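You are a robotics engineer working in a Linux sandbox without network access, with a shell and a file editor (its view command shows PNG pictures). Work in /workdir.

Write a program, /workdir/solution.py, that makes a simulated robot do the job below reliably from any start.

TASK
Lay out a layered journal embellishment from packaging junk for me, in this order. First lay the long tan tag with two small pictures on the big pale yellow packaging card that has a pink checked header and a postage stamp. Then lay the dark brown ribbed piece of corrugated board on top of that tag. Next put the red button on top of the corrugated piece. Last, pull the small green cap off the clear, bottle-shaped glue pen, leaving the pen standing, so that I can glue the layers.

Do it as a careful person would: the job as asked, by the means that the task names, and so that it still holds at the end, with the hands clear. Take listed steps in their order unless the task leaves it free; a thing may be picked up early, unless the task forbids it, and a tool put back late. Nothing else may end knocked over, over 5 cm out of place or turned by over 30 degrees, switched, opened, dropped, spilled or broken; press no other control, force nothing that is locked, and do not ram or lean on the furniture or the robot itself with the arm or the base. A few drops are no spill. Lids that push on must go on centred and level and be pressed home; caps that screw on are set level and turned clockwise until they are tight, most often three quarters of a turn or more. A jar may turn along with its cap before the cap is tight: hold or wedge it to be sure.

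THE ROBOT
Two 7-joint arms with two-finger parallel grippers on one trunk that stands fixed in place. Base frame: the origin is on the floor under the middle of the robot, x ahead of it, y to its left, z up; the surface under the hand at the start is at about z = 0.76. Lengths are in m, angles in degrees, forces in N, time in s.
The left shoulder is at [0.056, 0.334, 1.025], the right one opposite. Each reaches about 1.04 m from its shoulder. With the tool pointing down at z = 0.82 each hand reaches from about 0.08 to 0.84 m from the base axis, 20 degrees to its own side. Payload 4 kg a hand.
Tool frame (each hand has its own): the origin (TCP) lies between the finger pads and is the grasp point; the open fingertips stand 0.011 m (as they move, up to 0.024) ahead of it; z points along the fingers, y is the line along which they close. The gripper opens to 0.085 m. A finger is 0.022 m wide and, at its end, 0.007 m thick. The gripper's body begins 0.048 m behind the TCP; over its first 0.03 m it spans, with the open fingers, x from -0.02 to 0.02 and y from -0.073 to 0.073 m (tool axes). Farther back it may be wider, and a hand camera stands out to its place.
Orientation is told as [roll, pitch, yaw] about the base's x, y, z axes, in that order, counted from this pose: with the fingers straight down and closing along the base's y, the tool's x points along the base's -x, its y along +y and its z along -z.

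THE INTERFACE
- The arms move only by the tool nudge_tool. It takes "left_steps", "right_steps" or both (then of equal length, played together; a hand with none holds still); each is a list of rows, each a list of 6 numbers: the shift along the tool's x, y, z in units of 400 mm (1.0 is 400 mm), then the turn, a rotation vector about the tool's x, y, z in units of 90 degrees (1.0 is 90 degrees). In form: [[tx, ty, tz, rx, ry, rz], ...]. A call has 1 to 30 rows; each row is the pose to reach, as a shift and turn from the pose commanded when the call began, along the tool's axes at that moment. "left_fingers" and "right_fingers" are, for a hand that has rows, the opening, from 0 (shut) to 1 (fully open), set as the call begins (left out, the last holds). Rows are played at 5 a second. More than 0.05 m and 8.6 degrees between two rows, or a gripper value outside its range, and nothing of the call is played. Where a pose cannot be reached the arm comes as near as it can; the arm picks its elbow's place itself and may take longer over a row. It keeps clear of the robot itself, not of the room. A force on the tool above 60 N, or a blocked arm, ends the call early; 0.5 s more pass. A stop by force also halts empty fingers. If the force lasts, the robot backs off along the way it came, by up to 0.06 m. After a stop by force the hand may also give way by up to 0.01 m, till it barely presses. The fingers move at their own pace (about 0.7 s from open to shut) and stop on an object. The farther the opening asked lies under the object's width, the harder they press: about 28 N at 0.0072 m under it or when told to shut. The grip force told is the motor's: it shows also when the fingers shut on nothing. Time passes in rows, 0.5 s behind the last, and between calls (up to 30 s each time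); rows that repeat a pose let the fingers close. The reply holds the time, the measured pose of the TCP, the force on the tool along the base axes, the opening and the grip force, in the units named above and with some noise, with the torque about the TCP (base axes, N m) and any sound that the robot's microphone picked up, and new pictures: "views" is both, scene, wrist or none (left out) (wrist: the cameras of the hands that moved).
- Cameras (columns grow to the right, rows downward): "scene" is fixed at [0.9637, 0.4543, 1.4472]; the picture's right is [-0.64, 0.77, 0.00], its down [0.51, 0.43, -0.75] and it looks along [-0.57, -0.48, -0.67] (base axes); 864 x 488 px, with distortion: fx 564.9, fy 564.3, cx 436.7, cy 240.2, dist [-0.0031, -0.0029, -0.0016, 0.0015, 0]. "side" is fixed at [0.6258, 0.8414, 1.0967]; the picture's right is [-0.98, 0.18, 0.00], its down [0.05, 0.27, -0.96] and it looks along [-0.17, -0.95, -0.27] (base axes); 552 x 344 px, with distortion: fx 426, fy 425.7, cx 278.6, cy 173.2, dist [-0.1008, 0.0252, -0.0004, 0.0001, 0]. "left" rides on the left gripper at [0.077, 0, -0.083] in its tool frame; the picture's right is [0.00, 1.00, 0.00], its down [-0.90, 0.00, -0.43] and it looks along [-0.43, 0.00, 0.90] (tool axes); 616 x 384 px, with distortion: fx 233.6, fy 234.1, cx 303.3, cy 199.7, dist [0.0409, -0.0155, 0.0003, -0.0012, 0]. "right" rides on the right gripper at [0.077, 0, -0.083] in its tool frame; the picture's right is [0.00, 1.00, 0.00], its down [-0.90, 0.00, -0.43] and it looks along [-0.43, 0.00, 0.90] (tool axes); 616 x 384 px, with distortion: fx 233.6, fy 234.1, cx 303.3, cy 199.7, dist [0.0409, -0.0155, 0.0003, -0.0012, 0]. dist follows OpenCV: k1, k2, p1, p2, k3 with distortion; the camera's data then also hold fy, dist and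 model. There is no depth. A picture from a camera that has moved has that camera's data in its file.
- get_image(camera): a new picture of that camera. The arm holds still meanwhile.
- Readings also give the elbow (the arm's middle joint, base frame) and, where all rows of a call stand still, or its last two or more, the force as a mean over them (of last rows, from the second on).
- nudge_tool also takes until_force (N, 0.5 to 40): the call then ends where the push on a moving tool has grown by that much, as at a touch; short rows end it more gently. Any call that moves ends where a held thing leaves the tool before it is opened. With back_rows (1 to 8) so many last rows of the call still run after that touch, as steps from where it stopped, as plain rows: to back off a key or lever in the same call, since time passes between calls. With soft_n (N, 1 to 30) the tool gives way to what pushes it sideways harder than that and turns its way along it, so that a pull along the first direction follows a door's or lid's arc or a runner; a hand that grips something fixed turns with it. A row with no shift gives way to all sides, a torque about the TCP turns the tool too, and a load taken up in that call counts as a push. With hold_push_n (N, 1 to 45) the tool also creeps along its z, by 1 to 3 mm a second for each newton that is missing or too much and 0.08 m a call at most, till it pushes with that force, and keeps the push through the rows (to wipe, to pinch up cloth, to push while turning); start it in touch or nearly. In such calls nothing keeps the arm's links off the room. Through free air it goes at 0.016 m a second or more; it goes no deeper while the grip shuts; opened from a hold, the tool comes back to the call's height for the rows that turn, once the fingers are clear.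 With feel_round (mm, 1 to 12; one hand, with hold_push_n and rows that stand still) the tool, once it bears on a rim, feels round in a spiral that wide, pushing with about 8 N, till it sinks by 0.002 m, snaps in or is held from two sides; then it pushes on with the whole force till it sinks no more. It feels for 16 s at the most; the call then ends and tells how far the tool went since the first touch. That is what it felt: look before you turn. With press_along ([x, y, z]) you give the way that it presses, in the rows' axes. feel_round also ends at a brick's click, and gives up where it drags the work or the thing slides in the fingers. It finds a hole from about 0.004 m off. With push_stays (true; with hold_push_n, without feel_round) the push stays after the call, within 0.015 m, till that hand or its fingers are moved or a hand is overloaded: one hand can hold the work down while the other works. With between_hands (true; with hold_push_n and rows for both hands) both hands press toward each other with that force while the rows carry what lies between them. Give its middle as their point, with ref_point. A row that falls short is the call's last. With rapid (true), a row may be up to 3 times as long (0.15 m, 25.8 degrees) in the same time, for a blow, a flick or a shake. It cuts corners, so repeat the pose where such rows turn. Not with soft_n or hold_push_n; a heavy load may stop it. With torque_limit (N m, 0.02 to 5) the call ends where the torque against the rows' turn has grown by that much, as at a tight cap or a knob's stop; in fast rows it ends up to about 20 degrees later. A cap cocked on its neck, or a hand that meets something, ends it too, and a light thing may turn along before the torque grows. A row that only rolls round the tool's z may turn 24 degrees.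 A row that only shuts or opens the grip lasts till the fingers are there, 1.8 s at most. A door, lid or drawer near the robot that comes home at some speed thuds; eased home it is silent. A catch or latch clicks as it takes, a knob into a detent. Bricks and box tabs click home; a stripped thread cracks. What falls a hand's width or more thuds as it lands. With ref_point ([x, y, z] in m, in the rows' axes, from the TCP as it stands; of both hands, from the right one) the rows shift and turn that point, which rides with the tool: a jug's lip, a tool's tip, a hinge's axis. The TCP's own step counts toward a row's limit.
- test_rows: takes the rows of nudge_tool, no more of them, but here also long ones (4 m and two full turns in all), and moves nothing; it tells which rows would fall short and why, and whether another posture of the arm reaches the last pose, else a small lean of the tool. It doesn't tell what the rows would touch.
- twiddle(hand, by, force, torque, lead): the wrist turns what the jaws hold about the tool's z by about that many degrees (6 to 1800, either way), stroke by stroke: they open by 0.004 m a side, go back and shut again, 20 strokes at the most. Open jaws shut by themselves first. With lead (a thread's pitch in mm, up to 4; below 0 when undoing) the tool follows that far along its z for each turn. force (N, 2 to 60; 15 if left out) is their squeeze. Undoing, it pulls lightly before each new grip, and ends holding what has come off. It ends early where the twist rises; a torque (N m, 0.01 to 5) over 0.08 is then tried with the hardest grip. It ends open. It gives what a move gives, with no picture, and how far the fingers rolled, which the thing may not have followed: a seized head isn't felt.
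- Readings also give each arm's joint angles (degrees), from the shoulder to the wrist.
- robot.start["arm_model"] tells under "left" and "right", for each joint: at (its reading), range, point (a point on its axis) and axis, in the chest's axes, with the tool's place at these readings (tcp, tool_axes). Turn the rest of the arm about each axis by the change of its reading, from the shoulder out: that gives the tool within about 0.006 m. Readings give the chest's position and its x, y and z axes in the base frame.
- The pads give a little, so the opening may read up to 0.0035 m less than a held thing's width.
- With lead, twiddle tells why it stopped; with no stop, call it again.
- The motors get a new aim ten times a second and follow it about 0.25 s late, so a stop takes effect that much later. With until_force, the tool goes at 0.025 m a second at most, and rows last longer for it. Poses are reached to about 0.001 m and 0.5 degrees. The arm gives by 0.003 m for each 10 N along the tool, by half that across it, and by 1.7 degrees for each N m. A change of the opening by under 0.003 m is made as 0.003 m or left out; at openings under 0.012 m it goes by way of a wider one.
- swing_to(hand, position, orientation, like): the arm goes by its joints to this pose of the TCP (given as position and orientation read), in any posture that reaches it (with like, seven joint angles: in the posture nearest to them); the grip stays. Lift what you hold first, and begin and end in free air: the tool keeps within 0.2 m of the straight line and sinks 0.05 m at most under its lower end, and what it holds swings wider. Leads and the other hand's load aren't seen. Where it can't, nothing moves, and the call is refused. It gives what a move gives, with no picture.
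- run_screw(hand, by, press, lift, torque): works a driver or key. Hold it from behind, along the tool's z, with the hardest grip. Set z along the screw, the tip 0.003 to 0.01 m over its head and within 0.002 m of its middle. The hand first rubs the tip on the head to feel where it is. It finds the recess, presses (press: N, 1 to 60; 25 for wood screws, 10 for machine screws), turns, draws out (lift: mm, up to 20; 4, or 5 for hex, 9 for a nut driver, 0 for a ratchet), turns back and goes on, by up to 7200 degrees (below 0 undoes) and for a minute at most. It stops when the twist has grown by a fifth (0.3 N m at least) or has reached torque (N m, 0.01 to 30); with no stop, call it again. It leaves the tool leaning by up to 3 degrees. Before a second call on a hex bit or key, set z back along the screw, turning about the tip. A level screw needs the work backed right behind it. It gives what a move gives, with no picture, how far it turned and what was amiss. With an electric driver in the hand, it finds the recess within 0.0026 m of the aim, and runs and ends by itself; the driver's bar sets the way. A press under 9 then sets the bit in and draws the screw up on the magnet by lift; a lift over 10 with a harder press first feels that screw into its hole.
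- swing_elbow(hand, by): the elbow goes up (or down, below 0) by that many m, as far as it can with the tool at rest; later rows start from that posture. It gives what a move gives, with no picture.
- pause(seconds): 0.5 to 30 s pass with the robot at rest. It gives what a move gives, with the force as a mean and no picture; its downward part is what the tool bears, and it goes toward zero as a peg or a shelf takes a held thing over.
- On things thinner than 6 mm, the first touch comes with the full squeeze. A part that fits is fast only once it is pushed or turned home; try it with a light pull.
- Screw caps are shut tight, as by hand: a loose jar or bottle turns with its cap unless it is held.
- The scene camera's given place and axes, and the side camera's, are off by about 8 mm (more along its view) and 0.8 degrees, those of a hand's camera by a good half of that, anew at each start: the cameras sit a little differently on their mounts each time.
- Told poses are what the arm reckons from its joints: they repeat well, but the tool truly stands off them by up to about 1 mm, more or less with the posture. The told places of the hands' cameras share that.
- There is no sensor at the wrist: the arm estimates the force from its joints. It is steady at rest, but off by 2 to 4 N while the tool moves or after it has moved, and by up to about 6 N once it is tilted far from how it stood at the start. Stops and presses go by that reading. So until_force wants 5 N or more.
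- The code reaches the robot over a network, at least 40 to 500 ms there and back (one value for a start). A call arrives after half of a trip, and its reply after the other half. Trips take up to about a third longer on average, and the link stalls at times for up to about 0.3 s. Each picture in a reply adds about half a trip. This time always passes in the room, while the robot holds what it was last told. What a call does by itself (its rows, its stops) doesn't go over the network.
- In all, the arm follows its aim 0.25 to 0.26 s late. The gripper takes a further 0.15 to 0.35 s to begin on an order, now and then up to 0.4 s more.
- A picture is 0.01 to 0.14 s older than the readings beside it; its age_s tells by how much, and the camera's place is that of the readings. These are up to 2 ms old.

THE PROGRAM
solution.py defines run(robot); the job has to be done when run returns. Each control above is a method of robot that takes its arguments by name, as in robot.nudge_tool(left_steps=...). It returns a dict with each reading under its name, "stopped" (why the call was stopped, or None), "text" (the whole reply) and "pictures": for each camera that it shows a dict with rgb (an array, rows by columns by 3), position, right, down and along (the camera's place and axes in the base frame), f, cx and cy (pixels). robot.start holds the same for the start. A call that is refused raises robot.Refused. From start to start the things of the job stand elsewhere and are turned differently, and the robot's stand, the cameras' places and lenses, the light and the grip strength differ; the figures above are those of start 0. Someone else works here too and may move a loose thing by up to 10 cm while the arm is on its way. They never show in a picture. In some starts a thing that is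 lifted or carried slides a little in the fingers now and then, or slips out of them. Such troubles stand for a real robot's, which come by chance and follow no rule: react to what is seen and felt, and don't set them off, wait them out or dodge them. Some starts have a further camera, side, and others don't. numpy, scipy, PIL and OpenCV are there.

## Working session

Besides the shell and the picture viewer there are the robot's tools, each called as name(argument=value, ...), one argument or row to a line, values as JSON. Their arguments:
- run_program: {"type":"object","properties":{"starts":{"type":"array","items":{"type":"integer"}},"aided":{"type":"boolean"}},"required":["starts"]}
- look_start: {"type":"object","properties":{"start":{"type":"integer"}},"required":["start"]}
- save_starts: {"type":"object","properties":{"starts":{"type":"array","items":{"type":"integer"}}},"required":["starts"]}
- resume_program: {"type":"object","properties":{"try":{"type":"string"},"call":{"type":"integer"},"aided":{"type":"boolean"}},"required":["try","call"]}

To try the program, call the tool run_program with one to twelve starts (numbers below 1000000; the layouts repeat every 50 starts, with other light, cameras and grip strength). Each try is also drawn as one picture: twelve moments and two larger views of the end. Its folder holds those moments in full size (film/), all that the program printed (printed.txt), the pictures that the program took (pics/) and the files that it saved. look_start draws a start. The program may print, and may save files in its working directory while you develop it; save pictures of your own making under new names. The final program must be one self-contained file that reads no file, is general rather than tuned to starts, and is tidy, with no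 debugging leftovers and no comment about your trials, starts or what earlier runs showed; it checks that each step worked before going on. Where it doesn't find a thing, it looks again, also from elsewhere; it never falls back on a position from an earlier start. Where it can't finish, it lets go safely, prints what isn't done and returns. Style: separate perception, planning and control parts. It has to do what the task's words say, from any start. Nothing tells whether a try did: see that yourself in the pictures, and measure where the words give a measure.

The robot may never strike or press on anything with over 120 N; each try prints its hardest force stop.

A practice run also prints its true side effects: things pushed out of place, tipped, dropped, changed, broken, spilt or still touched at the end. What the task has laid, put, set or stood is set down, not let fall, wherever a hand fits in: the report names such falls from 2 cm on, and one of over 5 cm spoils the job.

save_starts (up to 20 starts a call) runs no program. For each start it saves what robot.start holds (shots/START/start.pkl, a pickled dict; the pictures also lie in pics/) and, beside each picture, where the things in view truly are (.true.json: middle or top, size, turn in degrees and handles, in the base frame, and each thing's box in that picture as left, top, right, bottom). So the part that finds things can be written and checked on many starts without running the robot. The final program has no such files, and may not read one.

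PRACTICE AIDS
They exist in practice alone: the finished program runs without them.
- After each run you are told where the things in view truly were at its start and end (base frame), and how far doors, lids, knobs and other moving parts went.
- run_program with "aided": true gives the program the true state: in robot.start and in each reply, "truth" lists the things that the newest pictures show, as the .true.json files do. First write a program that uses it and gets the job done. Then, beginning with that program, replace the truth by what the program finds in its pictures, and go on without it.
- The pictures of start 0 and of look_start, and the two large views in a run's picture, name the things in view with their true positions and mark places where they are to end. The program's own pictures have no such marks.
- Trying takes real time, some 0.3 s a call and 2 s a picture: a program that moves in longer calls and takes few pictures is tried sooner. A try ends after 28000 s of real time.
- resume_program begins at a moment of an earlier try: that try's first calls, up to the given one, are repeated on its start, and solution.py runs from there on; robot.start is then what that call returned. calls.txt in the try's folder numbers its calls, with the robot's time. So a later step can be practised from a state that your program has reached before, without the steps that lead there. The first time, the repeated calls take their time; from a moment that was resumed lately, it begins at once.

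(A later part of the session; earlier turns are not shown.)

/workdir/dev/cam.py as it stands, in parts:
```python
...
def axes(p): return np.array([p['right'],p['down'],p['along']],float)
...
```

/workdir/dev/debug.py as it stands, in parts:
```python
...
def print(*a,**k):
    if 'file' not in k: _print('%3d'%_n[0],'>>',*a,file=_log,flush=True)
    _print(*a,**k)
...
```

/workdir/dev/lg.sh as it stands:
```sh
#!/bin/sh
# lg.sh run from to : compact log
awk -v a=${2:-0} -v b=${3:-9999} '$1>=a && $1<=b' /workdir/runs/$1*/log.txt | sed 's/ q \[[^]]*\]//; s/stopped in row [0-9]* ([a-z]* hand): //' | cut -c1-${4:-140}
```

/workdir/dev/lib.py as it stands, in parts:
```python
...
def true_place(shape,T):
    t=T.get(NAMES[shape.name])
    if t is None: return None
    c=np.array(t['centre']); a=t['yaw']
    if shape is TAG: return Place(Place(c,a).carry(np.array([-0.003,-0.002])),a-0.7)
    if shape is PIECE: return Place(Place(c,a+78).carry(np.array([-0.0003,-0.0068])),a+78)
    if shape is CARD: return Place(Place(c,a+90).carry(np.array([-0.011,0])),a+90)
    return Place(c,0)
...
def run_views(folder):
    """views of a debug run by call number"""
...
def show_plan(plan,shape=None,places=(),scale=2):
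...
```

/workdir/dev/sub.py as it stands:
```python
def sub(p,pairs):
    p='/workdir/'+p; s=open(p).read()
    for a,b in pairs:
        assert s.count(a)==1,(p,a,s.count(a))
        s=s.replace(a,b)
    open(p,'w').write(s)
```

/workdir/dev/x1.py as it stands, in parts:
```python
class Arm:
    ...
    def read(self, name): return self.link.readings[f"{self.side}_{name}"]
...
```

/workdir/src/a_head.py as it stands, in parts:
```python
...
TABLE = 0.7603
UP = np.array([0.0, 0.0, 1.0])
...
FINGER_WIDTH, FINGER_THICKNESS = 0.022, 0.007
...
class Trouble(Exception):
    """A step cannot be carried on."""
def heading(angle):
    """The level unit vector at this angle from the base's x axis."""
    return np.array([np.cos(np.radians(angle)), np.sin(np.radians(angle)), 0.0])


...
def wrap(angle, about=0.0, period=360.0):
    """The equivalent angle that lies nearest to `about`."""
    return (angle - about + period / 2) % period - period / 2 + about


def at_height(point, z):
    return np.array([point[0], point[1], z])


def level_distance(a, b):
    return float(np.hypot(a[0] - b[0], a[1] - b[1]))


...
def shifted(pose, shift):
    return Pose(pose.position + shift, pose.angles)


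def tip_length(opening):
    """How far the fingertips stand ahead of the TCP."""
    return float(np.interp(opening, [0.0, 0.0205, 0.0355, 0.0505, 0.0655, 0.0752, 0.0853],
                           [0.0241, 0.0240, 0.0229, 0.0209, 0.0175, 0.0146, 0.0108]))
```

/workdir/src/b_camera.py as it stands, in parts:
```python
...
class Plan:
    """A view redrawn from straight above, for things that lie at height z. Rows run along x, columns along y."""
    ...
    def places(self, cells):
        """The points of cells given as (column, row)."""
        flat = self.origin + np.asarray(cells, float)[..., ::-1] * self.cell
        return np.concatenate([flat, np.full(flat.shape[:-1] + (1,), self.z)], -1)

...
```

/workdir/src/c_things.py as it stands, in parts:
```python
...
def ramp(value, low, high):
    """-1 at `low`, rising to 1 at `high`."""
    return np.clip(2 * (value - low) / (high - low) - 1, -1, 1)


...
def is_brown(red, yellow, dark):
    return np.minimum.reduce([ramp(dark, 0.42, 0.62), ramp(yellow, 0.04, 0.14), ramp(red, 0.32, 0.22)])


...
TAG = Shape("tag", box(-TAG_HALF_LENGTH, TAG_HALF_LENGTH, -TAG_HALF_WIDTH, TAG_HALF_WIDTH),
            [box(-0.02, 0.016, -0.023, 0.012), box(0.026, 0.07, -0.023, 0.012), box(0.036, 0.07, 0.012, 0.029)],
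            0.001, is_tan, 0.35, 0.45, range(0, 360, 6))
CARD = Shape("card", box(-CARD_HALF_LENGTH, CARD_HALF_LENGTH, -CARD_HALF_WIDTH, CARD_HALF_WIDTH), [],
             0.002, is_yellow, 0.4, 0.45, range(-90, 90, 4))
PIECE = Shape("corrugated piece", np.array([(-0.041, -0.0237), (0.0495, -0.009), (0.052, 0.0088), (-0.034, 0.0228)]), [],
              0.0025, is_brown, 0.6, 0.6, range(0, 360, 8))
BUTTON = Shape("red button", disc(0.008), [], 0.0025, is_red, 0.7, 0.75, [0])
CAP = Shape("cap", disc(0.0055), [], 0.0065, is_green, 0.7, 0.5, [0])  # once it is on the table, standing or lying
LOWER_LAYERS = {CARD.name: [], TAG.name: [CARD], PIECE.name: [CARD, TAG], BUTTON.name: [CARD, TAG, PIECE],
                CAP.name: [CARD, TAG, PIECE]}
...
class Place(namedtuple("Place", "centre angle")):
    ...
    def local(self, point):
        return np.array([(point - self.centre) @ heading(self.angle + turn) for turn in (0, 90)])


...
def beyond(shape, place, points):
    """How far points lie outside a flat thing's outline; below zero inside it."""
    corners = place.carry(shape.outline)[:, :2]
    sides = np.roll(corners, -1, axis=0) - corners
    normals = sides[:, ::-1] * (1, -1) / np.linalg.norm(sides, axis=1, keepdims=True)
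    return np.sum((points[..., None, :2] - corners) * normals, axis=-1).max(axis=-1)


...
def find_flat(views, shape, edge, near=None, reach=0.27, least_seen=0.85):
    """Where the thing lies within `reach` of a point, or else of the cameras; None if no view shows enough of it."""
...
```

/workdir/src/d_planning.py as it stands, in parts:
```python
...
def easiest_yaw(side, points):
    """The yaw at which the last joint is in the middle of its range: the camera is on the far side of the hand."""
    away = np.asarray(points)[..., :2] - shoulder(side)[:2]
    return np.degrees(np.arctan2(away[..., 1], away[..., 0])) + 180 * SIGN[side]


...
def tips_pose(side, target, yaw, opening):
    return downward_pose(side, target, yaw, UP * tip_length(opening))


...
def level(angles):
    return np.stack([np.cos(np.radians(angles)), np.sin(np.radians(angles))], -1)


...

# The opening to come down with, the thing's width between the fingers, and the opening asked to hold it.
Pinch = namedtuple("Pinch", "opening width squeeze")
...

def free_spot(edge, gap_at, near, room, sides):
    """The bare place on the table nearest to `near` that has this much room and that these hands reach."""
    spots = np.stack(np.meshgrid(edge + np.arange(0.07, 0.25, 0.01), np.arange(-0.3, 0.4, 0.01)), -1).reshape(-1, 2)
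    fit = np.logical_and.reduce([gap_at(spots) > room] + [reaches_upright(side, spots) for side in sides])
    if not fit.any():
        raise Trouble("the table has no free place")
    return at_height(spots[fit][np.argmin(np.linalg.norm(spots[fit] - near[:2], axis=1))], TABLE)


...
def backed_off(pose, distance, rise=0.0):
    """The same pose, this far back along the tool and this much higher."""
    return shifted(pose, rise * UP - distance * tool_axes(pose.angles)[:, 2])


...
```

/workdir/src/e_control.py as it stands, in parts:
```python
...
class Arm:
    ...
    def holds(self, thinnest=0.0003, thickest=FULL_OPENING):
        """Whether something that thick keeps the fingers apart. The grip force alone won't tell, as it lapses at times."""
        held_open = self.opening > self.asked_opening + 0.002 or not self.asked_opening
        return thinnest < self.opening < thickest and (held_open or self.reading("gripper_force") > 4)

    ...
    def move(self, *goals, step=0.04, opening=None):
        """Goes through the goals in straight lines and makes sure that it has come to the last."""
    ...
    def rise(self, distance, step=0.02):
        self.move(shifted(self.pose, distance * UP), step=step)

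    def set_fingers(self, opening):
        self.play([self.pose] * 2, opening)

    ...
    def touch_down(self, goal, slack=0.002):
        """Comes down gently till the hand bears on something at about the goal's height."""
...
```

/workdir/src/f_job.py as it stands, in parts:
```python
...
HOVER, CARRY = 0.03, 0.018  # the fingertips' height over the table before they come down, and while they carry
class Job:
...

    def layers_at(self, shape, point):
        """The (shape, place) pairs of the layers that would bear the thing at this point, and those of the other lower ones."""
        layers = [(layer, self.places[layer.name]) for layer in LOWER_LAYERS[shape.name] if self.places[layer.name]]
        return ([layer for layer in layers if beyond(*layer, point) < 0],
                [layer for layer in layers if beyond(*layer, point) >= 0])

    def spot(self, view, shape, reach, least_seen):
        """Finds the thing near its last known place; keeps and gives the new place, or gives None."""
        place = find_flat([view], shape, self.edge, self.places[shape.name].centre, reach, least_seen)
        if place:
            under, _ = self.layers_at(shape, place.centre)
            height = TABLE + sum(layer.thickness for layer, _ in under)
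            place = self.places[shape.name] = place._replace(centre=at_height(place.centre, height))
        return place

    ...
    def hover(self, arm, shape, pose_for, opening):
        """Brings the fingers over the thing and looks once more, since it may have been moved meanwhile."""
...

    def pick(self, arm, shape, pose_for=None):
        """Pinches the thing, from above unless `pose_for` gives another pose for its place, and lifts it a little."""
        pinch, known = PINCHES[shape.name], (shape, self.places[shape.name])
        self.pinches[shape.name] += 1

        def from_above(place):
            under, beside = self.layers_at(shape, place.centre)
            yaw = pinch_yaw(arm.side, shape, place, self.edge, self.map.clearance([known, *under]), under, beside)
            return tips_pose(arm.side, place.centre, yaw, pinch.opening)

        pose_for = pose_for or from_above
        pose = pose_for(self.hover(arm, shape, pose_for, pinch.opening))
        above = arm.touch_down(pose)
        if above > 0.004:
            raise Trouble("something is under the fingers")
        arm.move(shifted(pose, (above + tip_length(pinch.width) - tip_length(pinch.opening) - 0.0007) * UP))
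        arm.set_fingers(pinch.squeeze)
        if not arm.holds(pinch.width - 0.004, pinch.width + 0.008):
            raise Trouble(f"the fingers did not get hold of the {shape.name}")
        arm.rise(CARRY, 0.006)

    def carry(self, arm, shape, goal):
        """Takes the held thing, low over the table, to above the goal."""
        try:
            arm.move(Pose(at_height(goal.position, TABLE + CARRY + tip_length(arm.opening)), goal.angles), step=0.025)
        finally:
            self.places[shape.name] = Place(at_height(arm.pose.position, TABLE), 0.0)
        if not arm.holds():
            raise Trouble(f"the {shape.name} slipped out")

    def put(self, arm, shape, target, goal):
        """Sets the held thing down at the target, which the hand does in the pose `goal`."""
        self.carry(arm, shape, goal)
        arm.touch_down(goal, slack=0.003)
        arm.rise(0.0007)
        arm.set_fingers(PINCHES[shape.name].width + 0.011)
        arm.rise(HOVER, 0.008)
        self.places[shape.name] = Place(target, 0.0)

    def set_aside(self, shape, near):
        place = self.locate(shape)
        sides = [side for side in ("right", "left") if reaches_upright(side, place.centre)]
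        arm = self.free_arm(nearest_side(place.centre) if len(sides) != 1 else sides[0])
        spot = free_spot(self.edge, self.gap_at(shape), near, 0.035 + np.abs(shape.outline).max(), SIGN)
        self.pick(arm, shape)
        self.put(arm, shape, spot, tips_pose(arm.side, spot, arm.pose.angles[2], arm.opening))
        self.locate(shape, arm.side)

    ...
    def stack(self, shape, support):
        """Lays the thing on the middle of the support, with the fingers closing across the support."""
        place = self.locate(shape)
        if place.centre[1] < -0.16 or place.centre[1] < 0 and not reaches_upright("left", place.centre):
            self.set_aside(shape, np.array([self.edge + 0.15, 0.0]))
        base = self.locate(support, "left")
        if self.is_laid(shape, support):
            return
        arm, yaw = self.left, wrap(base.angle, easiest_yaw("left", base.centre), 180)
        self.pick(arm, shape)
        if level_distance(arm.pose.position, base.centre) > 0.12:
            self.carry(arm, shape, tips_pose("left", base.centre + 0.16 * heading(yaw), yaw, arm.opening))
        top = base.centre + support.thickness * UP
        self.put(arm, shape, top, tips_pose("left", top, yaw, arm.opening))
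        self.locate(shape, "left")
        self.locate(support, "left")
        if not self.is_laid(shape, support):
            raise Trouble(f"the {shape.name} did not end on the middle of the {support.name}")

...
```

run_program(
  starts=[15,11,12],
  aided=true,
)

```text
start 15: the program ran to its end; ended at 428 s after 221 calls; force stops 0; side effects: none; picture: runs/030_start15/film.png
truly, at the start (base frame, m): finished kraft tag middle [0.527, -0.122, 0.761], turned -127.0 degrees; cream hang card with a checked header middle [0.777, 0.095, 0.762], turned -85.0 degrees; piece of inked corrugated board middle [0.499, 0.102, 0.761], turned 125.0 degrees; red button middle [0.643, -0.022, 0.761], turned 133.0 degrees; glue pen middle [0.836, -0.018, 0.818], turned -116.0 degrees; blue button middle [0.565, 0.22, 0.761], turned -90.0 degrees; strip of white gauze middle [0.695, -0.33, 0.761], its own corners [[0.673, -0.26, 0.761], [0.681, -0.405, 0.76], [0.717, -0.403, 0.76], [0.707, -0.257, 0.762]], 96% lying open; barcode flap of the game carton middle [0.739, 0.302, 0.772], turned to -0.0 degrees (shut -5.0, open 150.0); blue side tab of the game carton middle [0.767, 0.219, 0.772], turned to -0.0 degrees (shut -5.0, open 150.0); rose-gold stapler middle [0.779, -0.111, 0.774], turned 13.0 degrees; staple magazine middle [0.777, -0.1, 0.774], turned to -0.0 degrees (shut 0.0, open 4.0); stapler arm middle [0.78, -0.078, 0.774], turned to -0.0 degrees (shut 0.0, open 7.0); strip of peeled liner middle [0.8, -0.23, 0.76], turned -90.0 degrees; plain white card middle [0.803, 0.107, 0.76], turned -97.0 degrees; cap of the glue pen middle [0.835, -0.019, 0.871], turned -116.0 degrees; long white offcut middle [0.774, 0.386, 0.76],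 turned -89.0 degrees
truly, at the end (base frame, m): finished kraft tag middle [0.767, 0.09, 0.763], turned 8.0 degrees; cream hang card with a checked header middle [0.778, 0.095, 0.762], turned -85.0 degrees; piece of inked corrugated board middle [0.752, 0.077, 0.764], turned 108.0 degrees; red button middle [0.756, 0.079, 0.767], turned -138.0 degrees; glue pen middle [0.836, -0.019, 0.818], turned -116.0 degrees; short white slip of paper middle [0.65, -0.5, 0.76], its own corners [[0.641, -0.489, 0.76], [0.657, -0.511, 0.76], [0.662, -0.508, 0.76], [0.662, -0.508, 0.76]], 100% lying open; blue button middle [0.565, 0.22, 0.761], turned -90.0 degrees; strip of white gauze middle [0.695, -0.33, 0.761], its own corners [[0.673, -0.26, 0.761], [0.681, -0.405, 0.76], [0.717, -0.403, 0.76], [0.707, -0.257, 0.762]], 96% lying open; barcode flap of the game carton middle [0.739, 0.302, 0.771], turned to -0.7 degrees (shut -5.0, open 150.0); blank manila tag middle [0.76, 0.5, 0.76], turned -84.0 degrees; long white offcut middle [0.774, 0.386, 0.76], turned -89.0 degrees
truly, parts that move: barcode flap of the game carton turns from -5 (shut) to 150 (open) degrees: -0 at the start, -0.7 to -0 on the way, -0.7 at the end; blue side tab of the game carton turns from -5 (shut) to 150 (open) degrees: -0 at the start, -0.3 to -0 on the way, -0.3 at the end; staple magazine turns from 0 (shut) to 4 (open) degrees: -0 at the start, -0 to -0 on the way, -0 at the end; stapler arm turns from 0 (shut) to 7 (open) degrees: -0 at the start, -0 to -0 on the way, -0 at the end; punch lever turns from 0 (shut) to 22 (open) degrees: -0 at the start, -0 to -0 on the way, -0 at the end
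Trouble: the left hand fell short: stopped in row 5 (left hand): the held thing left the tool; the commanded pose is now the measured one.
Trouble: the fingers did not get hold of the red button.
Trouble: the fingers did not get hold of the red button.
Trouble: the left hand fell short: stopped in row 4 (left hand): the held thing left the tool; the commanded pose is now the measured one.
FAILED the left hand fell short: stopped in row 4 (left hand): the held thing left the tool; the commanded pose is now the measured one

start 11: the program ran to its end; ended at 436 s after 214 calls; force stops 0; side effects: none; picture: runs/030_start11/film.png
truly, at the start (base frame, m): finished kraft tag middle [0.49, -0.142, 0.761], turned -45.0 degrees; cream hang card with a checked header middle [0.677, 0.145, 0.762], turned -85.0 degrees; piece of inked corrugated board middle [0.402, 0.162, 0.761], turned -133.0 degrees; red button middle [0.42, 0.255, 0.761], turned 147.0 degrees; glue pen middle [0.736, 0.032, 0.818], turned -116.0 degrees; blue button middle [0.465, 0.27, 0.761], turned -90.0 degrees; blue side tab of the game carton middle [0.667, 0.269, 0.772], turned to -0.0 degrees (shut -5.0, open 150.0); barcode flap of the game carton middle [0.639, 0.352, 0.772], turned to -0.0 degrees (shut -5.0, open 150.0); plain white card middle [0.703, 0.157, 0.76], turned -97.0 degrees; cap of the glue pen middle [0.735, 0.031, 0.871], turned -116.0 degrees; windmill postage stamp middle [0.753, 0.177, 0.763], turned -86.0 degrees; long white offcut middle [0.674, 0.436, 0.76], turned -89.0 degrees; strip of white gauze middle [0.595, -0.28, 0.761], its own corners [[0.573, -0.21, 0.761], [0.581, -0.355, 0.76], [0.617, -0.353, 0.76], [0.607, -0.206, 0.762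]], 96% lying open; plum-headed sticker card sealed in its sleeve middle [0.774, 0.177, 0.761], turned -132.0 degrees; flattened game carton middle [0.775, 0.338, 0.77], turned -90.0 degrees; rose-gold stapler middle [0.679, -0.061, 0.774], turned 13.0 degrees
truly, at the end (base frame, m): finished kraft tag middle [0.677, 0.126, 0.763], turned 1.0 degrees; cream hang card with a checked header middle [0.678, 0.142, 0.762], turned -83.0 degrees; piece of inked corrugated board middle [0.595, 0.132, 0.763], turned -77.0 degrees; red button middle [0.42, 0.255, 0.761], turned 147.0 degrees; glue pen middle [0.737, 0.03, 0.818], turned -116.0 degrees; short white slip of paper middle [0.55, -0.45, 0.76], its own corners [[0.541, -0.439, 0.76], [0.557, -0.461, 0.76], [0.562, -0.458, 0.76], [0.562, -0.458, 0.76]], 100% lying open; blue button middle [0.465, 0.27, 0.761], turned -90.0 degrees; barcode flap of the game carton middle [0.638, 0.352, 0.771], turned to -0.9 degrees (shut -5.0, open 150.0); strip of white gauze middle [0.595, -0.28, 0.761], its own corners [[0.573, -0.21, 0.761], [0.581, -0.355, 0.76], [0.617, -0.353, 0.76], [0.607, -0.206, 0.762]], 96% lying open; long white offcut middle [0.674, 0.436, 0.76], turned -89.0 degrees; blank manila tag middle [0.66, 0.55, 0.76], turned -84.0 degrees; blue side tab of the game carton middle [0.666, 0.269, 0.771], turned to -0.4 degrees (shut -5.0, open 150.0); punch lever middle [0.755, -0.37, 0.81], turned to -0.0 degrees (shut 0.0, open 22.0); one-hole punch middle [0.74, -0.37, 0.78], turned -90.0 degrees
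truly, parts that move: blue side tab of the game carton turns from -5 (shut) to 150 (open) degrees: -0 at the start, -0.4 to -0 on the way, -0.4 at the end; barcode flap of the game carton turns from -5 (shut) to 150 (open) degrees: -0 at the start, -0.9 to -0 on the way, -0.9 at the end; punch lever turns from 0 (shut) to 22 (open) degrees: -0 at the start, -0 to -0 on the way, -0 at the end; staple magazine turns from 0 (shut) to 4 (open) degrees: -0 at the start, -0 to -0 on the way, -0 at the end; stapler arm turns from 0 (shut) to 7 (open) degrees: -0 at the start, -0 to -0 on the way, -0 at the end
Trouble: the fingers did not get hold of the corrugated piece.
Trouble: the fingers did not get hold of the corrugated piece.
Trouble: the fingers did not get hold of the corrugated piece.
FAILED the fingers did not get hold of the corrugated piece

start 12: the program ran to its end; ended at 906 s after 418 calls; force stops 0; side effects: none; picture: runs/030_start12/film.png
truly, at the start (base frame, m): finished kraft tag middle [0.437, -0.211, 0.761], turned -158.0 degrees; cream hang card with a checked header middle [0.727, 0.095, 0.762], turned -85.0 degrees; piece of inked corrugated board middle [0.487, 0.063, 0.761], turned -51.0 degrees; red button middle [0.528, 0.183, 0.761], turned -91.0 degrees; glue pen middle [0.786, -0.018, 0.818], turned -116.0 degrees; blue button middle [0.515, 0.22, 0.761], turned -90.0 degrees; barcode flap of the game carton middle [0.689, 0.302, 0.772], turned to -0.0 degrees (shut -5.0, open 150.0); blue side tab of the game carton middle [0.717, 0.219, 0.772], turned to -0.0 degrees (shut -5.0, open 150.0); long white offcut middle [0.724, 0.386, 0.76], turned -89.0 degrees; plain white card middle [0.753, 0.107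, 0.76], turned -97.0 degrees; cap of the glue pen middle [0.785, -0.019, 0.871], turned -116.0 degrees; strip of white gauze middle [0.645, -0.33, 0.761], its own corners [[0.623, -0.26, 0.761], [0.631, -0.405, 0.76], [0.667, -0.403, 0.76], [0.657, -0.256, 0.762]], 96% lying open; windmill postage stamp middle [0.803, 0.127, 0.763], turned -86.0 degrees; flattened game carton middle [0.825, 0.288, 0.77], turned -90.0 degrees; blank manila tag middle [0.71, 0.5, 0.76], turned -84.0 degrees; rose-gold stapler middle [0.729, -0.111, 0.774], turned 13.0 degrees
truly, at the end (base frame, m): finished kraft tag middle [0.712, 0.097, 0.762], turned -173.0 degrees; cream hang card with a checked header middle [0.729, 0.096, 0.762], turned -85.0 degrees; piece of inked corrugated board middle [0.699, 0.081, 0.765], turned -50.0 degrees; red button middle [0.528, 0.183, 0.761], turned -91.0 degrees; glue pen middle [0.786, -0.019, 0.818], turned -116.0 degrees; short white slip of paper middle [0.6, -0.5, 0.76], its own corners [[0.591, -0.489, 0.76], [0.607, -0.511, 0.76], [0.612, -0.508, 0.76], [0.612, -0.508, 0.76]], 100% lying open; blue button middle [0.515, 0.22, 0.761], turned -90.0 degrees; strip of white gauze middle [0.645, -0.33, 0.761], its own corners [[0.623, -0.26, 0.761], [0.631, -0.405, 0.76], [0.667, -0.403, 0.76], [0.657, -0.256, 0.762]], 96% lying open; barcode flap of the game carton middle [0.689, 0.301, 0.771], turned to -0.9 degrees (shut -5.0, open 150.0); blank manila tag middle [0.71, 0.5, 0.76], turned -84.0 degrees; long white offcut middle [0.724, 0.386, 0.76], turned -89.0 degrees; punch lever middle [0.805, -0.42, 0.81], turned to -0.0 degrees (shut 0.0, open 22.0); blue side tab of the game carton middle [0.717, 0.218, 0.771], turned to -0.4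 degrees (shut -5.0, open 150.0)
truly, parts that move: barcode flap of the game carton turns from -5 (shut) to 150 (open) degrees: -0 at the start, -0.9 to -0 on the way, -0.9 at the end; blue side tab of the game carton turns from -5 (shut) to 150 (open) degrees: -0 at the start, -0.4 to -0 on the way, -0.4 at the end; punch lever turns from 0 (shut) to 22 (open) degrees: -0 at the start, -0 to -0 on the way, -0 at the end; staple magazine turns from 0 (shut) to 4 (open) degrees: -0 at the start, -0 to -0 on the way, -0 at the end; stapler arm turns from 0 (shut) to 7 (open) degrees: -0 at the start, -0 to -0 on the way, -0 at the end; narrow dust flap of the white box turns from 155 (shut) to 0 (open) degrees: -0 at the start, -0 to -0 on the way, -0 at the end
Trouble: the left hand fell short: stopped in row 3 (left hand): the held thing left the tool; the commanded pose is now the measured one.
Trouble: the corrugated piece is no longer where it was.
Trouble: the corrugated piece was not found.
Trouble: the corrugated piece was not found.
Trouble: the corrugated piece was not found.
FAILED the corrugated piece was not found
```

```bash
cd /workdir; for s in 15 11 12; do echo == $s; grep -E ">>" runs/030_start$s/log.txt | sed 's/\[0\.//g; s/, 0\./ /g' | cut -c1-170; done; n=$(grep -m1 "did not get hold" runs/030_start11/log.txt | awk '{print $1}'); dev/lg.sh 030_start11 $((n-12)) $((n+40)) 140 | grep -vE "park|look_over|withdraw"
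```

```text
== 15
 99 >> DROPPED corrugated piece (0.04, 0, 0) tag767 091 763, 8.0] car778 095 762, -85.0] cor721 079 763, 109.0] red643, -0.022 761, 133.0]
122 >>   AFTER 1 tag767 091 763, 8.0] car778 095 762, -85.0] cor758 086 764, 109.0] red643, -0.022 761, 133.0]
135 >> Trouble: the left hand fell short: stopped in row 5 (left hand): the held thing left the tool; the commanded pose is now the measured one.
156 >> DROPPED red button (0.047, 0, 0) tag767 091 763, 8.0] car778 095 762, -85.0] cor758 086 764, 109.0] red712 086 766, -167.0]
178 >>   AFTER 1 tag766 09 763, 8.0] car778 095 762, -85.0] cor753 081 764, 108.0] red756 091 767, -129.0]
189 >> Trouble: the fingers did not get hold of the red button.
203 >> Trouble: the fingers did not get hold of the red button.
218 >> Trouble: the left hand fell short: stopped in row 4 (left hand): the held thing left the tool; the commanded pose is now the measured one.
221 >> FAILED the left hand fell short: stopped in row 4 (left hand): the held thing left the tool; the commanded pose is now the measured one
== 11
 94 >> DROPPED corrugated piece (0.04, 0, 0) tag678 145 763, -3.0] car677 145 762, -85.0] cor634 151 764, -80.0] red42 255 761, 147.0]
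116 >>   AFTER 1 tag677 133 763, -1.0] car677 144 762, -84.0] cor673 137 764, -80.0] red42 255 761, 147.0]
133 >> DROPPED corrugated piece (0.11, 0, 0) tag676 132 763, -1.0] car677 144 762, -84.0] cor562 14 762, -80.0] red42 255 761, 147.0]
155 >>   AFTER 1 tag676 132 763, -1.0] car677 144 762, -84.0] cor675 136 764, -76.0] red42 255 761, 147.0]
172 >> DROPPED corrugated piece (0.075, 0, 0) tag676 13 763, -1.0] car678 142 762, -84.0] cor597 138 763, -80.0] red42 255 761, 147.0]
183 >> Trouble: the fingers did not get hold of the corrugated piece.
197 >> Trouble: the fingers did not get hold of the corrugated piece.
211 >> Trouble: the fingers did not get hold of the corrugated piece.
214 >> FAILED the fingers did not get hold of the corrugated piece
== 12
103 >> DROPPED corrugated piece (0.04, 0, 0) tag713 095 762, -173.0] car728 096 762, -85.0] cor68 094 765, -72.0] red528 183 761, -91.0]
125 >>   AFTER 1 tag713 096 763, -173.0] car728 096 762, -85.0] cor72 1 764, -68.0] red528 183 761, -91.0]
143 >> DROPPED corrugated piece (0.11, 0, 0) tag712 096 762, -173.0] car728 096 762, -85.0] cor608 087 763, -71.0] red528 183 761, -91.0]
165 >>   AFTER 1 tag713 096 762, -173.0] car728 096 762, -85.0] cor718 1 764, -71.0] red528 183 761, -91.0]
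178 >> Trouble: the left hand fell short: stopped in row 3 (left hand): the held thing left the tool; the commanded pose is now the measured one.
189 >> Trouble: the corrugated piece is no longer where it was.
209 >> DROPPED corrugated piece (0.075, 0, 0) tag712 097 762, -173.0] car729 096 762, -85.0] cor645 092 765, -70.0] red528 183 761, -91.0]
231 >>   AFTER 1 tag713 097 762, -173.0] car729 096 762, -85.0] cor719 102 764, -70.0] red528 183 761, -91.0]
286 >> DROPPED corrugated piece (0.02 018, 20) tag712 097 762, -173.0] car729 096 762, -85.0] cor699 081 765, -50.0] red528 183 761, -91.0]
333 >> Trouble: the corrugated piece was not found.
375 >> Trouble: the corrugated piece was not found.
417 >> Trouble: the corrugated piece was not found.
418 >> FAILED the corrugated piece was not found
172    find corrugated piece 0.03 [0.596, 0.132, 0.76] -2 err [-0.7, 0.7] -0.0
172 >> DROPPED corrugated piece (0.075, 0, 0) tag[0.676, 0.13, 0.763, -1.0] car[0.678, 0.142, 0.762, -84.0] cor[0.597, 0.138, 0.763, -80.0] 
174    find corrugated piece 0.03 [0.596, 0.132, 0.762] -2 err [-0.5, 0.6] -0.1
176    find tag 0.03 [0.673, 0.13, 0.762] -1 err [-1.3, 1.3] -0.2
177 t358 move<travel<hover l [0.596, 0.1325, 0.8132] [0, 0, 178] Fz 0.9 w 0.0852 0.1 
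178    find corrugated piece 0.05 [0.598, 0.132, 0.762] -2 err [1.2, 0.6] 0.0
179 t360 set_fingers<hover<pick l [0.5959, 0.1327, 0.8133] [0, 0, 178] Fz -0.8 w 0.052 0.1 
180 t362 touch_down<pick<stack l [0.5979, 0.1313, 0.7907] [0, 0, 178] Fz -0.1 w 0.052 0.0 
181 t364 touch_down<pick<stack l [0.5978, 0.1314, 0.7822] [0, 0, 178] Fz 1.1 w 0.052 0.3 the force on the tool changed by as much as was ask
182 t365 move<pick<stack l [0.5978, 0.1315, 0.7832] [0, 0, 178] Fz -0.2 w 0.052 0.0 
183 t367 set_fingers<pick<stack l [0.5985, 0.1305, 0.7867] [0, 1, 178] Fz 5.6 w 0.0337 0.3 
183 >> Trouble: the fingers did not get hold of the corrugated piece.
188    find corrugated piece 0.03 [0.596, 0.132, 0.762] -1 err [0.4, 0.8] -0.2
190    find tag 0.03 [0.672, 0.129, 0.762] -1 err [-1.6, 1.2] -0.0
191 t388 move<travel<hover l [0.5959, 0.1315, 0.8129] [0, 0, 179] Fz -0.4 w 0.0852 0.0 
192    find corrugated piece 0.05 [0.597, 0.132, 0.762] -1 err [1.7, 0.6] -0.1
193 t390 set_fingers<hover<pick l [0.5956, 0.1317, 0.813] [0, 0, 179] Fz -0.8 w 0.0524 0.0 
194 t392 touch_down<pick<stack l [0.5979, 0.132, 0.7902] [0, 0, 179] Fz 0.4 w 0.0524 0.2 
195 t394 touch_down<pick<stack l [0.597, 0.1306, 0.7822] [0, 0, 179] Fz 2.3 w 0.0524 0.0 the force on the tool changed by as much as was ask
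196 t395 move<pick<stack l [0.5974, 0.133, 0.7833] [0, 0, 179] Fz -0.3 w 0.0524 0.0 
197 t397 set_fingers<pick<stack l [0.598, 0.1327, 0.7872] [0, 0, 179] Fz 6.6 w 0.0299 2.5 
197       ~ piece of inked [0.597, 0.134, 0.763] -78.0 2 [0.76, 0.767]
197 >> Trouble: the fingers did not get hold of the corrugated piece.
202    find corrugated piece 0.03 [0.595, 0.128, 0.762] 1 err [-0.4, 1.1] -0.1
204    find tag 0.03 [0.673, 0.127, 0.762] 1 err [-2.4, 2.0] -0.6
205 t416 move<travel<hover l [0.5958, 0.1276, 0.8131] [0, 0, -179] Fz 0.4 w 0.0852 0.0 
206    find corrugated piece 0.05 [0.597, 0.128, 0.762] 1 err [1.1, 1.0] 0.1
207 t419 set_fingers<hover<pick l [0.5956, 0.1277, 0.8135] [0, 0, -179] Fz 0.2 w 0.0524 0.0 
208 t421 touch_down<pick<stack l [0.5961, 0.1284, 0.7906] [0, 0, -179] Fz 0.8 w 0.0524 0.1 
209 t423 touch_down<pick<stack l [0.5974, 0.1285, 0.7822] [0, 0, -179] Fz 3.9 w 0.0524 0.4 the force on the tool changed by as much as was a
210 t424 move<pick<stack l [0.5965, 0.1274, 0.7834] [0, 0, -179] Fz 1.7 w 0.0524 0.1 
211 t426 set_fingers<pick<stack l [0.598, 0.1278, 0.7875] [0, 1, -179] Fz 6.4 w 0.0292 1.4 
211 >> Trouble: the fingers did not get hold of the corrugated piece.
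214 >> FAILED the fingers did not get hold of the corrugated piece
```

```bash
cd /workdir; grep -E "find corr" runs/030_start12/log.txt | awk '$1>100' | cut -c1-90 | head -50 | awk '{printf "%s %s %s | ",$1,$5,$6}'; cat > /tmp/v.py <<'E'
exec(open('dev/lib.py').read())
V=run_views('runs/030_start12'); ims=[]
ks=[k for k in V if k>283][:5]+[189]
for k in ks:
    v=V[k]; t=true_place(PIECE,v.T)
    ims.append(show_plan(Plan(v,t.centre,0.09,0.765),PIECE,[None,t],1))
cv2.imwrite('/tmp/o.png',np.vstack([np.hstack(ims[i:i+3]) for i in range(0,6,3)])); print(ks)
E
python3 /tmp/v.py
```

```text
103 0.03 [0.677, | 105 0.03 [0.678, | 109 0.05 [0.678, | 123 0.03 [0.72, | 127 0.03 [0.719, | 131 0.05 [0.721, | 143 0.03 [0.607, | 145 0.03 [0.607, | 149 0.05 [0.607, | 163 0.03 [0.717, | 167 0.03 [0.717, | 171 0.05 [0.718, | 183 0.03 none | 183 0.14 none | 185 0.03 none | 185 0.14 [0.704, | 189 0.05 none | 194 0.03 [0.704, | 198 0.05 [0.705, | 209 0.03 [0.643, | 211 0.03 [0.644, | 215 0.05 [0.644, | 229 0.03 [0.718, | 233 0.03 [0.718, | 237 0.05 [0.719, | 248 0.03 none | 248 0.14 none | 250 0.03 none | 250 0.14 none | 252 0.03 none | 252 0.14 none | 260 0.27 none | 270 0.27 none | 282 0.27 [0.699, | 284 0.03 none | 284 0.14 none | 286 0.03 [0.699, | 288 0.03 none | 288 0.14 none | 290 0.03 none | 290 0.14 none | 292 0.03 none | 292 0.14 none | 300 0.27 none | 310 0.27 none | 322 0.27 none | 333 0.27 none | 342 0.27 none | 352 0.27 none | 364 0.27 none | [284, 286, 288, 290, 292, 189]
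```

View /tmp/o.png

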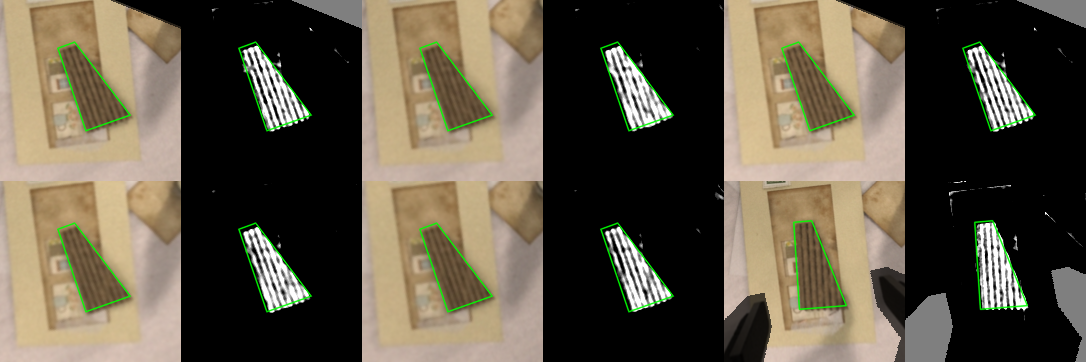

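```bash
cd /workdir; cat > dev/t_brown.py <<'E'
exec(open('dev/lib.py').read())
from multiprocessing import Pool
def f(d):
    V=run_views(d); R={0:[],1:[]}
    for k,v in V.items():
        t=true_place(PIECE,v.T)
        if t is None or t.centre[2]>0.767 or v.n<27 or level_distance(v.position,t.centre)>0.13: continue
        p=Plan(v,t.centre,0.075,t.centre[2]+0.001,0.002); b=beyond(PIECE,t,p.points)
        if (p.seen&(b<0)).sum()<0.9*(b<0).sum(): continue
        r,y,dk=p.colour; face=p.seen&(b<-0.004); band=p.seen&(b>0.004)&(b<0.012)
        if np.median(dk[face])<0.3: continue
        R[int(t.centre[2]>0.7625)].append([*np.percentile(dk[face],[10,30,50]),*np.percentile(dk[band],[50,85]),np.median(r[face]),np.median(y[face]),np.median(r[band]),np.median(y[band])])
    return d,{k:(np.min(x,0),np.max(x,0),len(x)) for k,x in R.items() if x}
for d,R in Pool(8).map(f,sorted(glob.glob('runs/02[38]_start*'))+['runs/030_start12']):
    s=d[5:].ljust(12)
    for k in R: lo,hi,n=R[k]; s+=' | %d face %.2f %.2f %.2f band %.2f %.2f r %.2f-%.2f y %.2f-%.2f'%(k,*lo[:3],*hi[3:5],lo[5],hi[5],lo[6],hi[6])
    print(s)
E
python3 dev/t_brown.py
```

```text
023_start10  | 0 face 0.54 0.61 0.67 band -0.01 0.02 r 0.10-0.11 y 0.25-0.28 | 1 face 0.54 0.61 0.66 band 0.12 0.26 r 0.11-0.12 y 0.28-0.29
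023_start3   | 0 face 0.65 0.71 0.77 band -0.02 0.01 r 0.11-0.11 y 0.26-0.27 | 1 face 0.52 0.59 0.65 band 0.10 0.23 r 0.10-0.11 y 0.26-0.28
023_start6   | 0 face 0.61 0.66 0.72 band -0.02 0.02 r 0.11-0.11 y 0.26-0.27 | 1 face 0.52 0.58 0.64 band 0.11 0.25 r 0.11-0.11 y 0.27-0.28
023_start7   | 0 face 0.64 0.69 0.73 band -0.01 0.02 r 0.11-0.11 y 0.26-0.27 | 1 face 0.54 0.59 0.65 band 0.15 0.25 r 0.11-0.12 y 0.27-0.29
023_start8   | 0 face 0.64 0.69 0.75 band -0.01 0.01 r 0.11-0.11 y 0.26-0.27 | 1 face 0.52 0.59 0.67 band 0.13 0.27 r 0.10-0.11 y 0.25-0.27
023_start9   | 0 face 0.58 0.64 0.70 band -0.01 0.06 r 0.10-0.11 y 0.26-0.27 | 1 face 0.56 0.61 0.66 band 0.16 0.27 r 0.11-0.11 y 0.27-0.28
028_start11  | 0 face 0.56 0.62 0.69 band -0.01 0.04 r 0.11-0.11 y 0.25-0.25 | 1 face 0.54 0.59 0.66 band 0.12 0.25 r 0.11-0.11 y 0.26-0.27
028_start12  | 0 face 0.60 0.65 0.71 band -0.01 0.01 r 0.11-0.12 y 0.25-0.27 | 1 face 0.52 0.59 0.65 band 0.10 0.24 r 0.12-0.13 y 0.27-0.28
028_start13  | 0 face 0.53 0.59 0.66 band -0.01 0.05 r 0.09-0.10 y 0.22-0.24 | 1 face 0.54 0.60 0.66 band 0.11 0.25 r 0.11-0.12 y 0.27-0.28
028_start14  | 0 face 0.65 0.69 0.74 band -0.01 0.01 r 0.11-0.11 y 0.26-0.27 | 1 face 0.54 0.60 0.65 band 0.10 0.21 r 0.12-0.12 y 0.27-0.28
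028_start15  | 0 face 0.61 0.65 0.70 band -0.00 0.05 r 0.11-0.11 y 0.24-0.26 | 1 face 0.53 0.58 0.64 band 0.14 0.29 r 0.12-0.12 y 0.26-0.28
028_start16  | 0 face 0.61 0.65 0.68 band -0.01 0.04 r 0.10-0.11 y 0.25-0.26 | 1 face 0.53 0.58 0.63 band 0.10 0.21 r 0.11-0.12 y 0.27-0.28
028_start17  | 0 face 0.53 0.62 0.68 band -0.02 0.04 r 0.10-0.11 y 0.25-0.28 | 1 face 0.55 0.59 0.67 band 0.14 0.23 r 0.11-0.11 y 0.27-0.29
028_start18  | 0 face 0.63 0.68 0.71 band -0.00 0.06 r 0.10-0.11 y 0.26-0.27 | 1 face 0.54 0.61 0.66 band 0.16 0.26 r 0.10-0.11 y 0.27-0.28
028_start19  | 0 face 0.62 0.67 0.70 band -0.01 0.02 r 0.10-0.10 y 0.26-0.27 | 1 face 0.55 0.61 0.67 band 0.12 0.23 r 0.12-0.12 y 0.28-0.29
028_start20  | 0 face 0.62 0.68 0.73 band -0.02 0.03 r 0.11-0.11 y 0.25-0.26 | 1 face 0.55 0.62 0.69 band 0.12 0.24 r 0.12-0.13 y 0.28-0.30
030_start12  | 0 face 0.60 0.65 0.70 band -0.01 0.01 r 0.11-0.12 y 0.25-0.27 | 1 face 0.43 0.50 0.56 band 0.14 0.23 r 0.11-0.12 y 0.26-0.28
```

```bash
cd /workdir; python3 - <<'E'
exec(open('dev/sub.py').read())
sub('src/c_things.py',[('ramp(dark, 0.42, 0.62), ramp(yellow, 0.04, 0.14), ramp(red, 0.32, 0.22)','ramp(dark, 0.32, 0.5), ramp(yellow, 0.06, 0.16), ramp(red, 0.28, 0.2)')])
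E
cat > dev/t_find.py <<'E'
# every saved view, wide search: counts of found / missed though well in view / wrong
exec(open('dev/lib.py').read())
from multiprocessing import Pool
cv2.setNumThreads(1)
SH=[{'t':TAG,'p':PIECE,'b':BUTTON,'c':CARD}[c] for c in sys.argv[1]]
def f(d):
    V=run_views(d); out=[]; ok=0
    edge=float([l for l in open(d+'/log.txt') if '   edge' in l][0].split()[-1])
    for k,v in V.items():
        if v.axes[2,2]>-0.75 or v.position[2]<0.9: continue
        for shape in SH:
            t=true_place(shape,v.T)
            if t is not None and t.centre[2]>0.77: continue
            p=find_flat([v],shape,edge)
            if p and (t is None or level_distance(p.centre,t.centre)>0.016): out.append('WRONG %s %d %s'%(shape.name[:4],k,np.round(p.centre[:2],2)))
            elif p: ok+=1
            elif t is not None and level_distance(v.position,t.centre)<0.12:
                pl=Plan(v,t.centre,0.13,0.763,0.003); b=beyond(shape,t,pl.points)<0.008
                if (pl.seen&b).sum()>0.97*b.sum() and t.centre[0]>edge+0.05: out.append('miss %s %d'%(shape.name[:4],k))
    return d,ok,out
for d,ok,out in Pool(8).map(f,sorted(sum((glob.glob('runs/'+g+'*') for g in sys.argv[2:]),[]))): print(d[5:],ok,'; '.join(out)[:400])
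E
nproc; time python3 dev/t_find.py p 023 028 030
```

```text
2
Still running in the background as job /tmp/bash_jobs.1000/0dd485ae7e68 (pid 6362).
```

```bash
cd /workdir; dev/lg.sh 030_start11 99 116 140 | grep -vE "park|look_over|withdraw"; cat /tmp/bash_jobs.1000/0dd485ae7e68/stdout
```

```text
 99 t239 move<travel<hover l [0.6337, 0.1458, 0.8147] [0, 0, 178] Fz 0.7 w 0.0852 0.2 
100    find corrugated piece 0.05 [0.634, 0.145, 0.763] -2 err [0.3, 1.1] -0.2
101 t241 set_fingers<hover<pick l [0.6333, 0.1459, 0.8144] [0, 0, 178] Fz 1.5 w 0.0524 0.1 
102 t243 touch_down<pick<stack l [0.6336, 0.1447, 0.7914] [0, 0, 178] Fz 0.2 w 0.0524 0.0 
103 t245 touch_down<pick<stack l [0.6337, 0.1456, 0.7826] [0, 0, 178] Fz 2.4 w 0.0524 0.4 the force on the tool changed by as much as was as
104 t246 move<pick<stack l [0.6338, 0.1457, 0.7835] [0, 0, 178] Fz 0.3 w 0.0524 0.1 
105 t248 set_fingers<pick<stack l [0.6336, 0.1456, 0.7851] [0, 0, 178] Fz 2.0 w 0.0381 18.1 
106 t250 move<rise<pick l [0.634, 0.1453, 0.8022] [0, 0, 178] Fz 0.0 w 0.0381 17.9 
106       ~ piece of inked [0.634, 0.149, 0.78] -81.0 2 [0.777, 0.783]
107 t251 move<carry<put l [0.676, 0.1445, 0.7996] [0, 0, 177] Fz -0.5 w 0.0381 17.8 
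107       ~ piece of inked [0.676, 0.148, 0.778] -82.0 1 [0.774, 0.781]
108 t252 touch_down<put<stack l [0.6754, 0.1448, 0.7949] [0, 0, 177] Fz 1.4 w 0.0381 17.0 
108       ~ piece of inked [0.676, 0.149, 0.773] -82.0 1 [0.77, 0.776]
109 t254 touch_down<put<stack l [0.676, 0.1447, 0.7881] [0, 0, 178] Fz 4.1 w 0.0328 0.2 the force on the tool changed by as much as was aske
109       ~ piece of inked [0.675, 0.145, 0.764] -81.0 1 [0.761, 0.766]
110 t256 move<rise<put l [0.6756, 0.1445, 0.788] [0, 0, 178] Fz 4.0 w 0.0328 0.1 
111 t257 set_fingers<put<stack l [0.6754, 0.1445, 0.7871] [0, 0, 178] Fz -0.3 w 0.0479 0.0 
111       ~ finished kraft [0.677, 0.133, 0.763] -1.0 1 [0.761, 0.766]
111       ~ piece of inked [0.673, 0.137, 0.764] -80.0 1 [0.761, 0.766]
112 t259 move<rise<put l [0.6752, 0.1446, 0.817] [0, 0, 178] Fz 1.1 w 0.0479 0.2 
114    find corrugated piece 0.03 [0.672, 0.132, 0.763] -2 err [-0.3, 1.3] -0.0
116    find tag 0.03 [0.673, 0.132, 0.762] -1 err [-1.9, 1.1] -0.5
116 >>   AFTER 1 tag[0.677, 0.133, 0.763, -1.0] car[0.677, 0.144, 0.762, -84.0] cor[0.673, 0.137, 0.764, -80.0] red[0.42, 0.255, 0.761, 147.
2
```

```bash
cd /workdir; python3 - <<'E'
exec(open('dev/sub.py').read())
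s=open('src/d_planning.py').read()
a=s.index('# The opening to come down with'); b=s.index('def free_spot(')
s=s[:a]+'''# The opening to come down with, the thing's width between the fingers, the opening asked to hold it,
# how much narrower it gets per length along its x axis, and how far off its middle it may be taken.
Pinch = namedtuple("Pinch", "opening width squeeze taper offset")
PINCHES = {PIECE.name: Pinch(0.052, 0.037, 0.033, 0.32, 0.015), BUTTON.name: Pinch(0.034, 0.016, 0.009, 0, 0.006),
           CAP.name: Pinch(0.029, 0.013, 0.004, 0, 0)}


def pinch_pose(side, shape, place, edge, gap_at, layers):
    """The pinch with most room for the fingers: across a long thing, from any side round the button.

    The fingers must get as low as the thing's underside and no lower. So they keep clear of each of the layers, given
    as (shape, place), unless it bears the thing all along them and at least one of them comes down on it.
    """
    pinch, easiest = PINCHES[shape.name], easiest_yaw(side, place.centre)
    yaws = easiest + np.arange(-90, 91, 10) if shape is BUTTON else wrap(place.angle, easiest, 180)
    yaws, offsets = (grid.ravel() for grid in np.meshgrid(yaws, np.linspace(-pinch.offset, pinch.offset, 7)))
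    middles = place.centre[:2] + offsets[:, None] * level(yaws)
    landing, gripping = (np.array([middles + x * FINGER_WIDTH / 2 * level(yaws) + y * span / 2 * level(yaws + 90)
                                   for x in (-1, 0, 1) for y in (-1, 1)])
                         for span in (pinch.opening + FINGER_THICKNESS, pinch.width))
    rooms = [gap_at(landing).min(axis=0), 0.016 + landing[..., 0].min(axis=0) - edge]
    for layer in layers:
        lands, grips = beyond(*layer, landing).min(axis=0), beyond(*layer, gripping)
        rooms.append(0.015 + 2 * np.maximum(np.minimum(lands, grips.min(axis=0)), -np.maximum(lands, grips.max(axis=0))))
    best = np.argmax(np.minimum(np.min(rooms, axis=0), 0.022) - 5e-5 * np.abs(yaws - easiest) - 0.6 * np.abs(offsets))
    return tips_pose(side, at_height(middles[best], place.centre[2]), yaws[best], pinch.opening)


'''+s[b:]
open('src/d_planning.py','w').write(s)
s=open('src/f_job.py').read()
a=s.index('    def pick(self'); b=s.index('    def carry(self')
s=s[:a]+'''    def pick(self, arm, shape, pose_for=None):
        """Pinches the thing and lifts it a little; gives how far its middle is ahead of the fingers' in the hand's yaw.

        The hand comes from above, unless `pose_for` gives another pose for the thing's place.
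        """
        pinch, layers = PINCHES[shape.name], self.lower_layers(shape)
        gap_at = self.gap_at(shape, *(layer for layer, _ in layers))
        self.pinches[shape.name] += 1
        pose_for = pose_for or (lambda place: pinch_pose(arm.side, shape, place, self.edge, gap_at, layers))
        place = self.hover(arm, shape, pose_for, pinch.opening)
        pose = pose_for(place)
        above = arm.touch_down(pose)
        if above > 0.004:
            raise Trouble("something is under the fingers")
        arm.move(shifted(pose, (above + tip_length(pinch.width) - tip_length(pinch.opening) - 0.0007) * UP))
        narrowing = pinch.taper * place.local(pose.position)[0]
        arm.set_fingers(pinch.squeeze - narrowing)
        if not arm.holds(pinch.width - narrowing - 0.004, pinch.width - narrowing + 0.008):
            raise Trouble(f"the fingers did not get hold of the {shape.name}")
        arm.rise(CARRY, 0.006)
        return (place.centre - backed_off(pose, -tip_length(pinch.opening)).position) @ heading(pose.angles[2])

'''+s[b:]
open('src/f_job.py','w').write(s)
sub('src/f_job.py',[('''    def layers_at(self, shape, point):
        """The (shape, place) pairs of the layers that would bear the thing at this point, and those of the other lower ones."""
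        layers = [(layer, self.places[layer.name]) for layer in LOWER_LAYERS[shape.name] if self.places[layer.name]]
        return ([layer for layer in layers if beyond(*layer, point) < 0],
                [layer for layer in layers if beyond(*layer, point) >= 0])
''','''    def lower_layers(self, shape):
        """The (shape, place) pairs of the layers that the thing could come to lie on."""
        return [(layer, self.places[layer.name]) for layer in LOWER_LAYERS[shape.name] if self.places[layer.name]]
'''),
('''            under, _ = self.layers_at(shape, place.centre)
            height = TABLE + sum(layer.thickness for layer, _ in under)
            place = self.places[shape.name] = place._replace(centre=at_height(place.centre, height))
''','''            under = [layer.thickness for layer, where in self.lower_layers(shape) if beyond(layer, where, place.centre) < 0]
            place = self.places[shape.name] = place._replace(centre=at_height(place.centre, TABLE + sum(under)))
'''),
('''        arm.rise(0.0007)
        arm.set_fingers(PINCHES[shape.name].width + 0.011)
''','''        arm.rise(0.0007 if arm.holds() else 0.005)
        arm.set_fingers(arm.opening + 0.011)
'''),
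('''        self.pick(arm, shape)
        if level_distance(arm.pose.position, base.centre) > 0.12:''','''        ahead = self.pick(arm, shape)
        if level_distance(arm.pose.position, base.centre) > 0.12:'''),
('tips_pose("left", top, yaw, arm.opening))','tips_pose("left", top - ahead * heading(yaw), yaw, arm.opening))')])
E
sleep 200; cat /tmp/bash_jobs.1000/0dd485ae7e68/std*
```

```text
2
```

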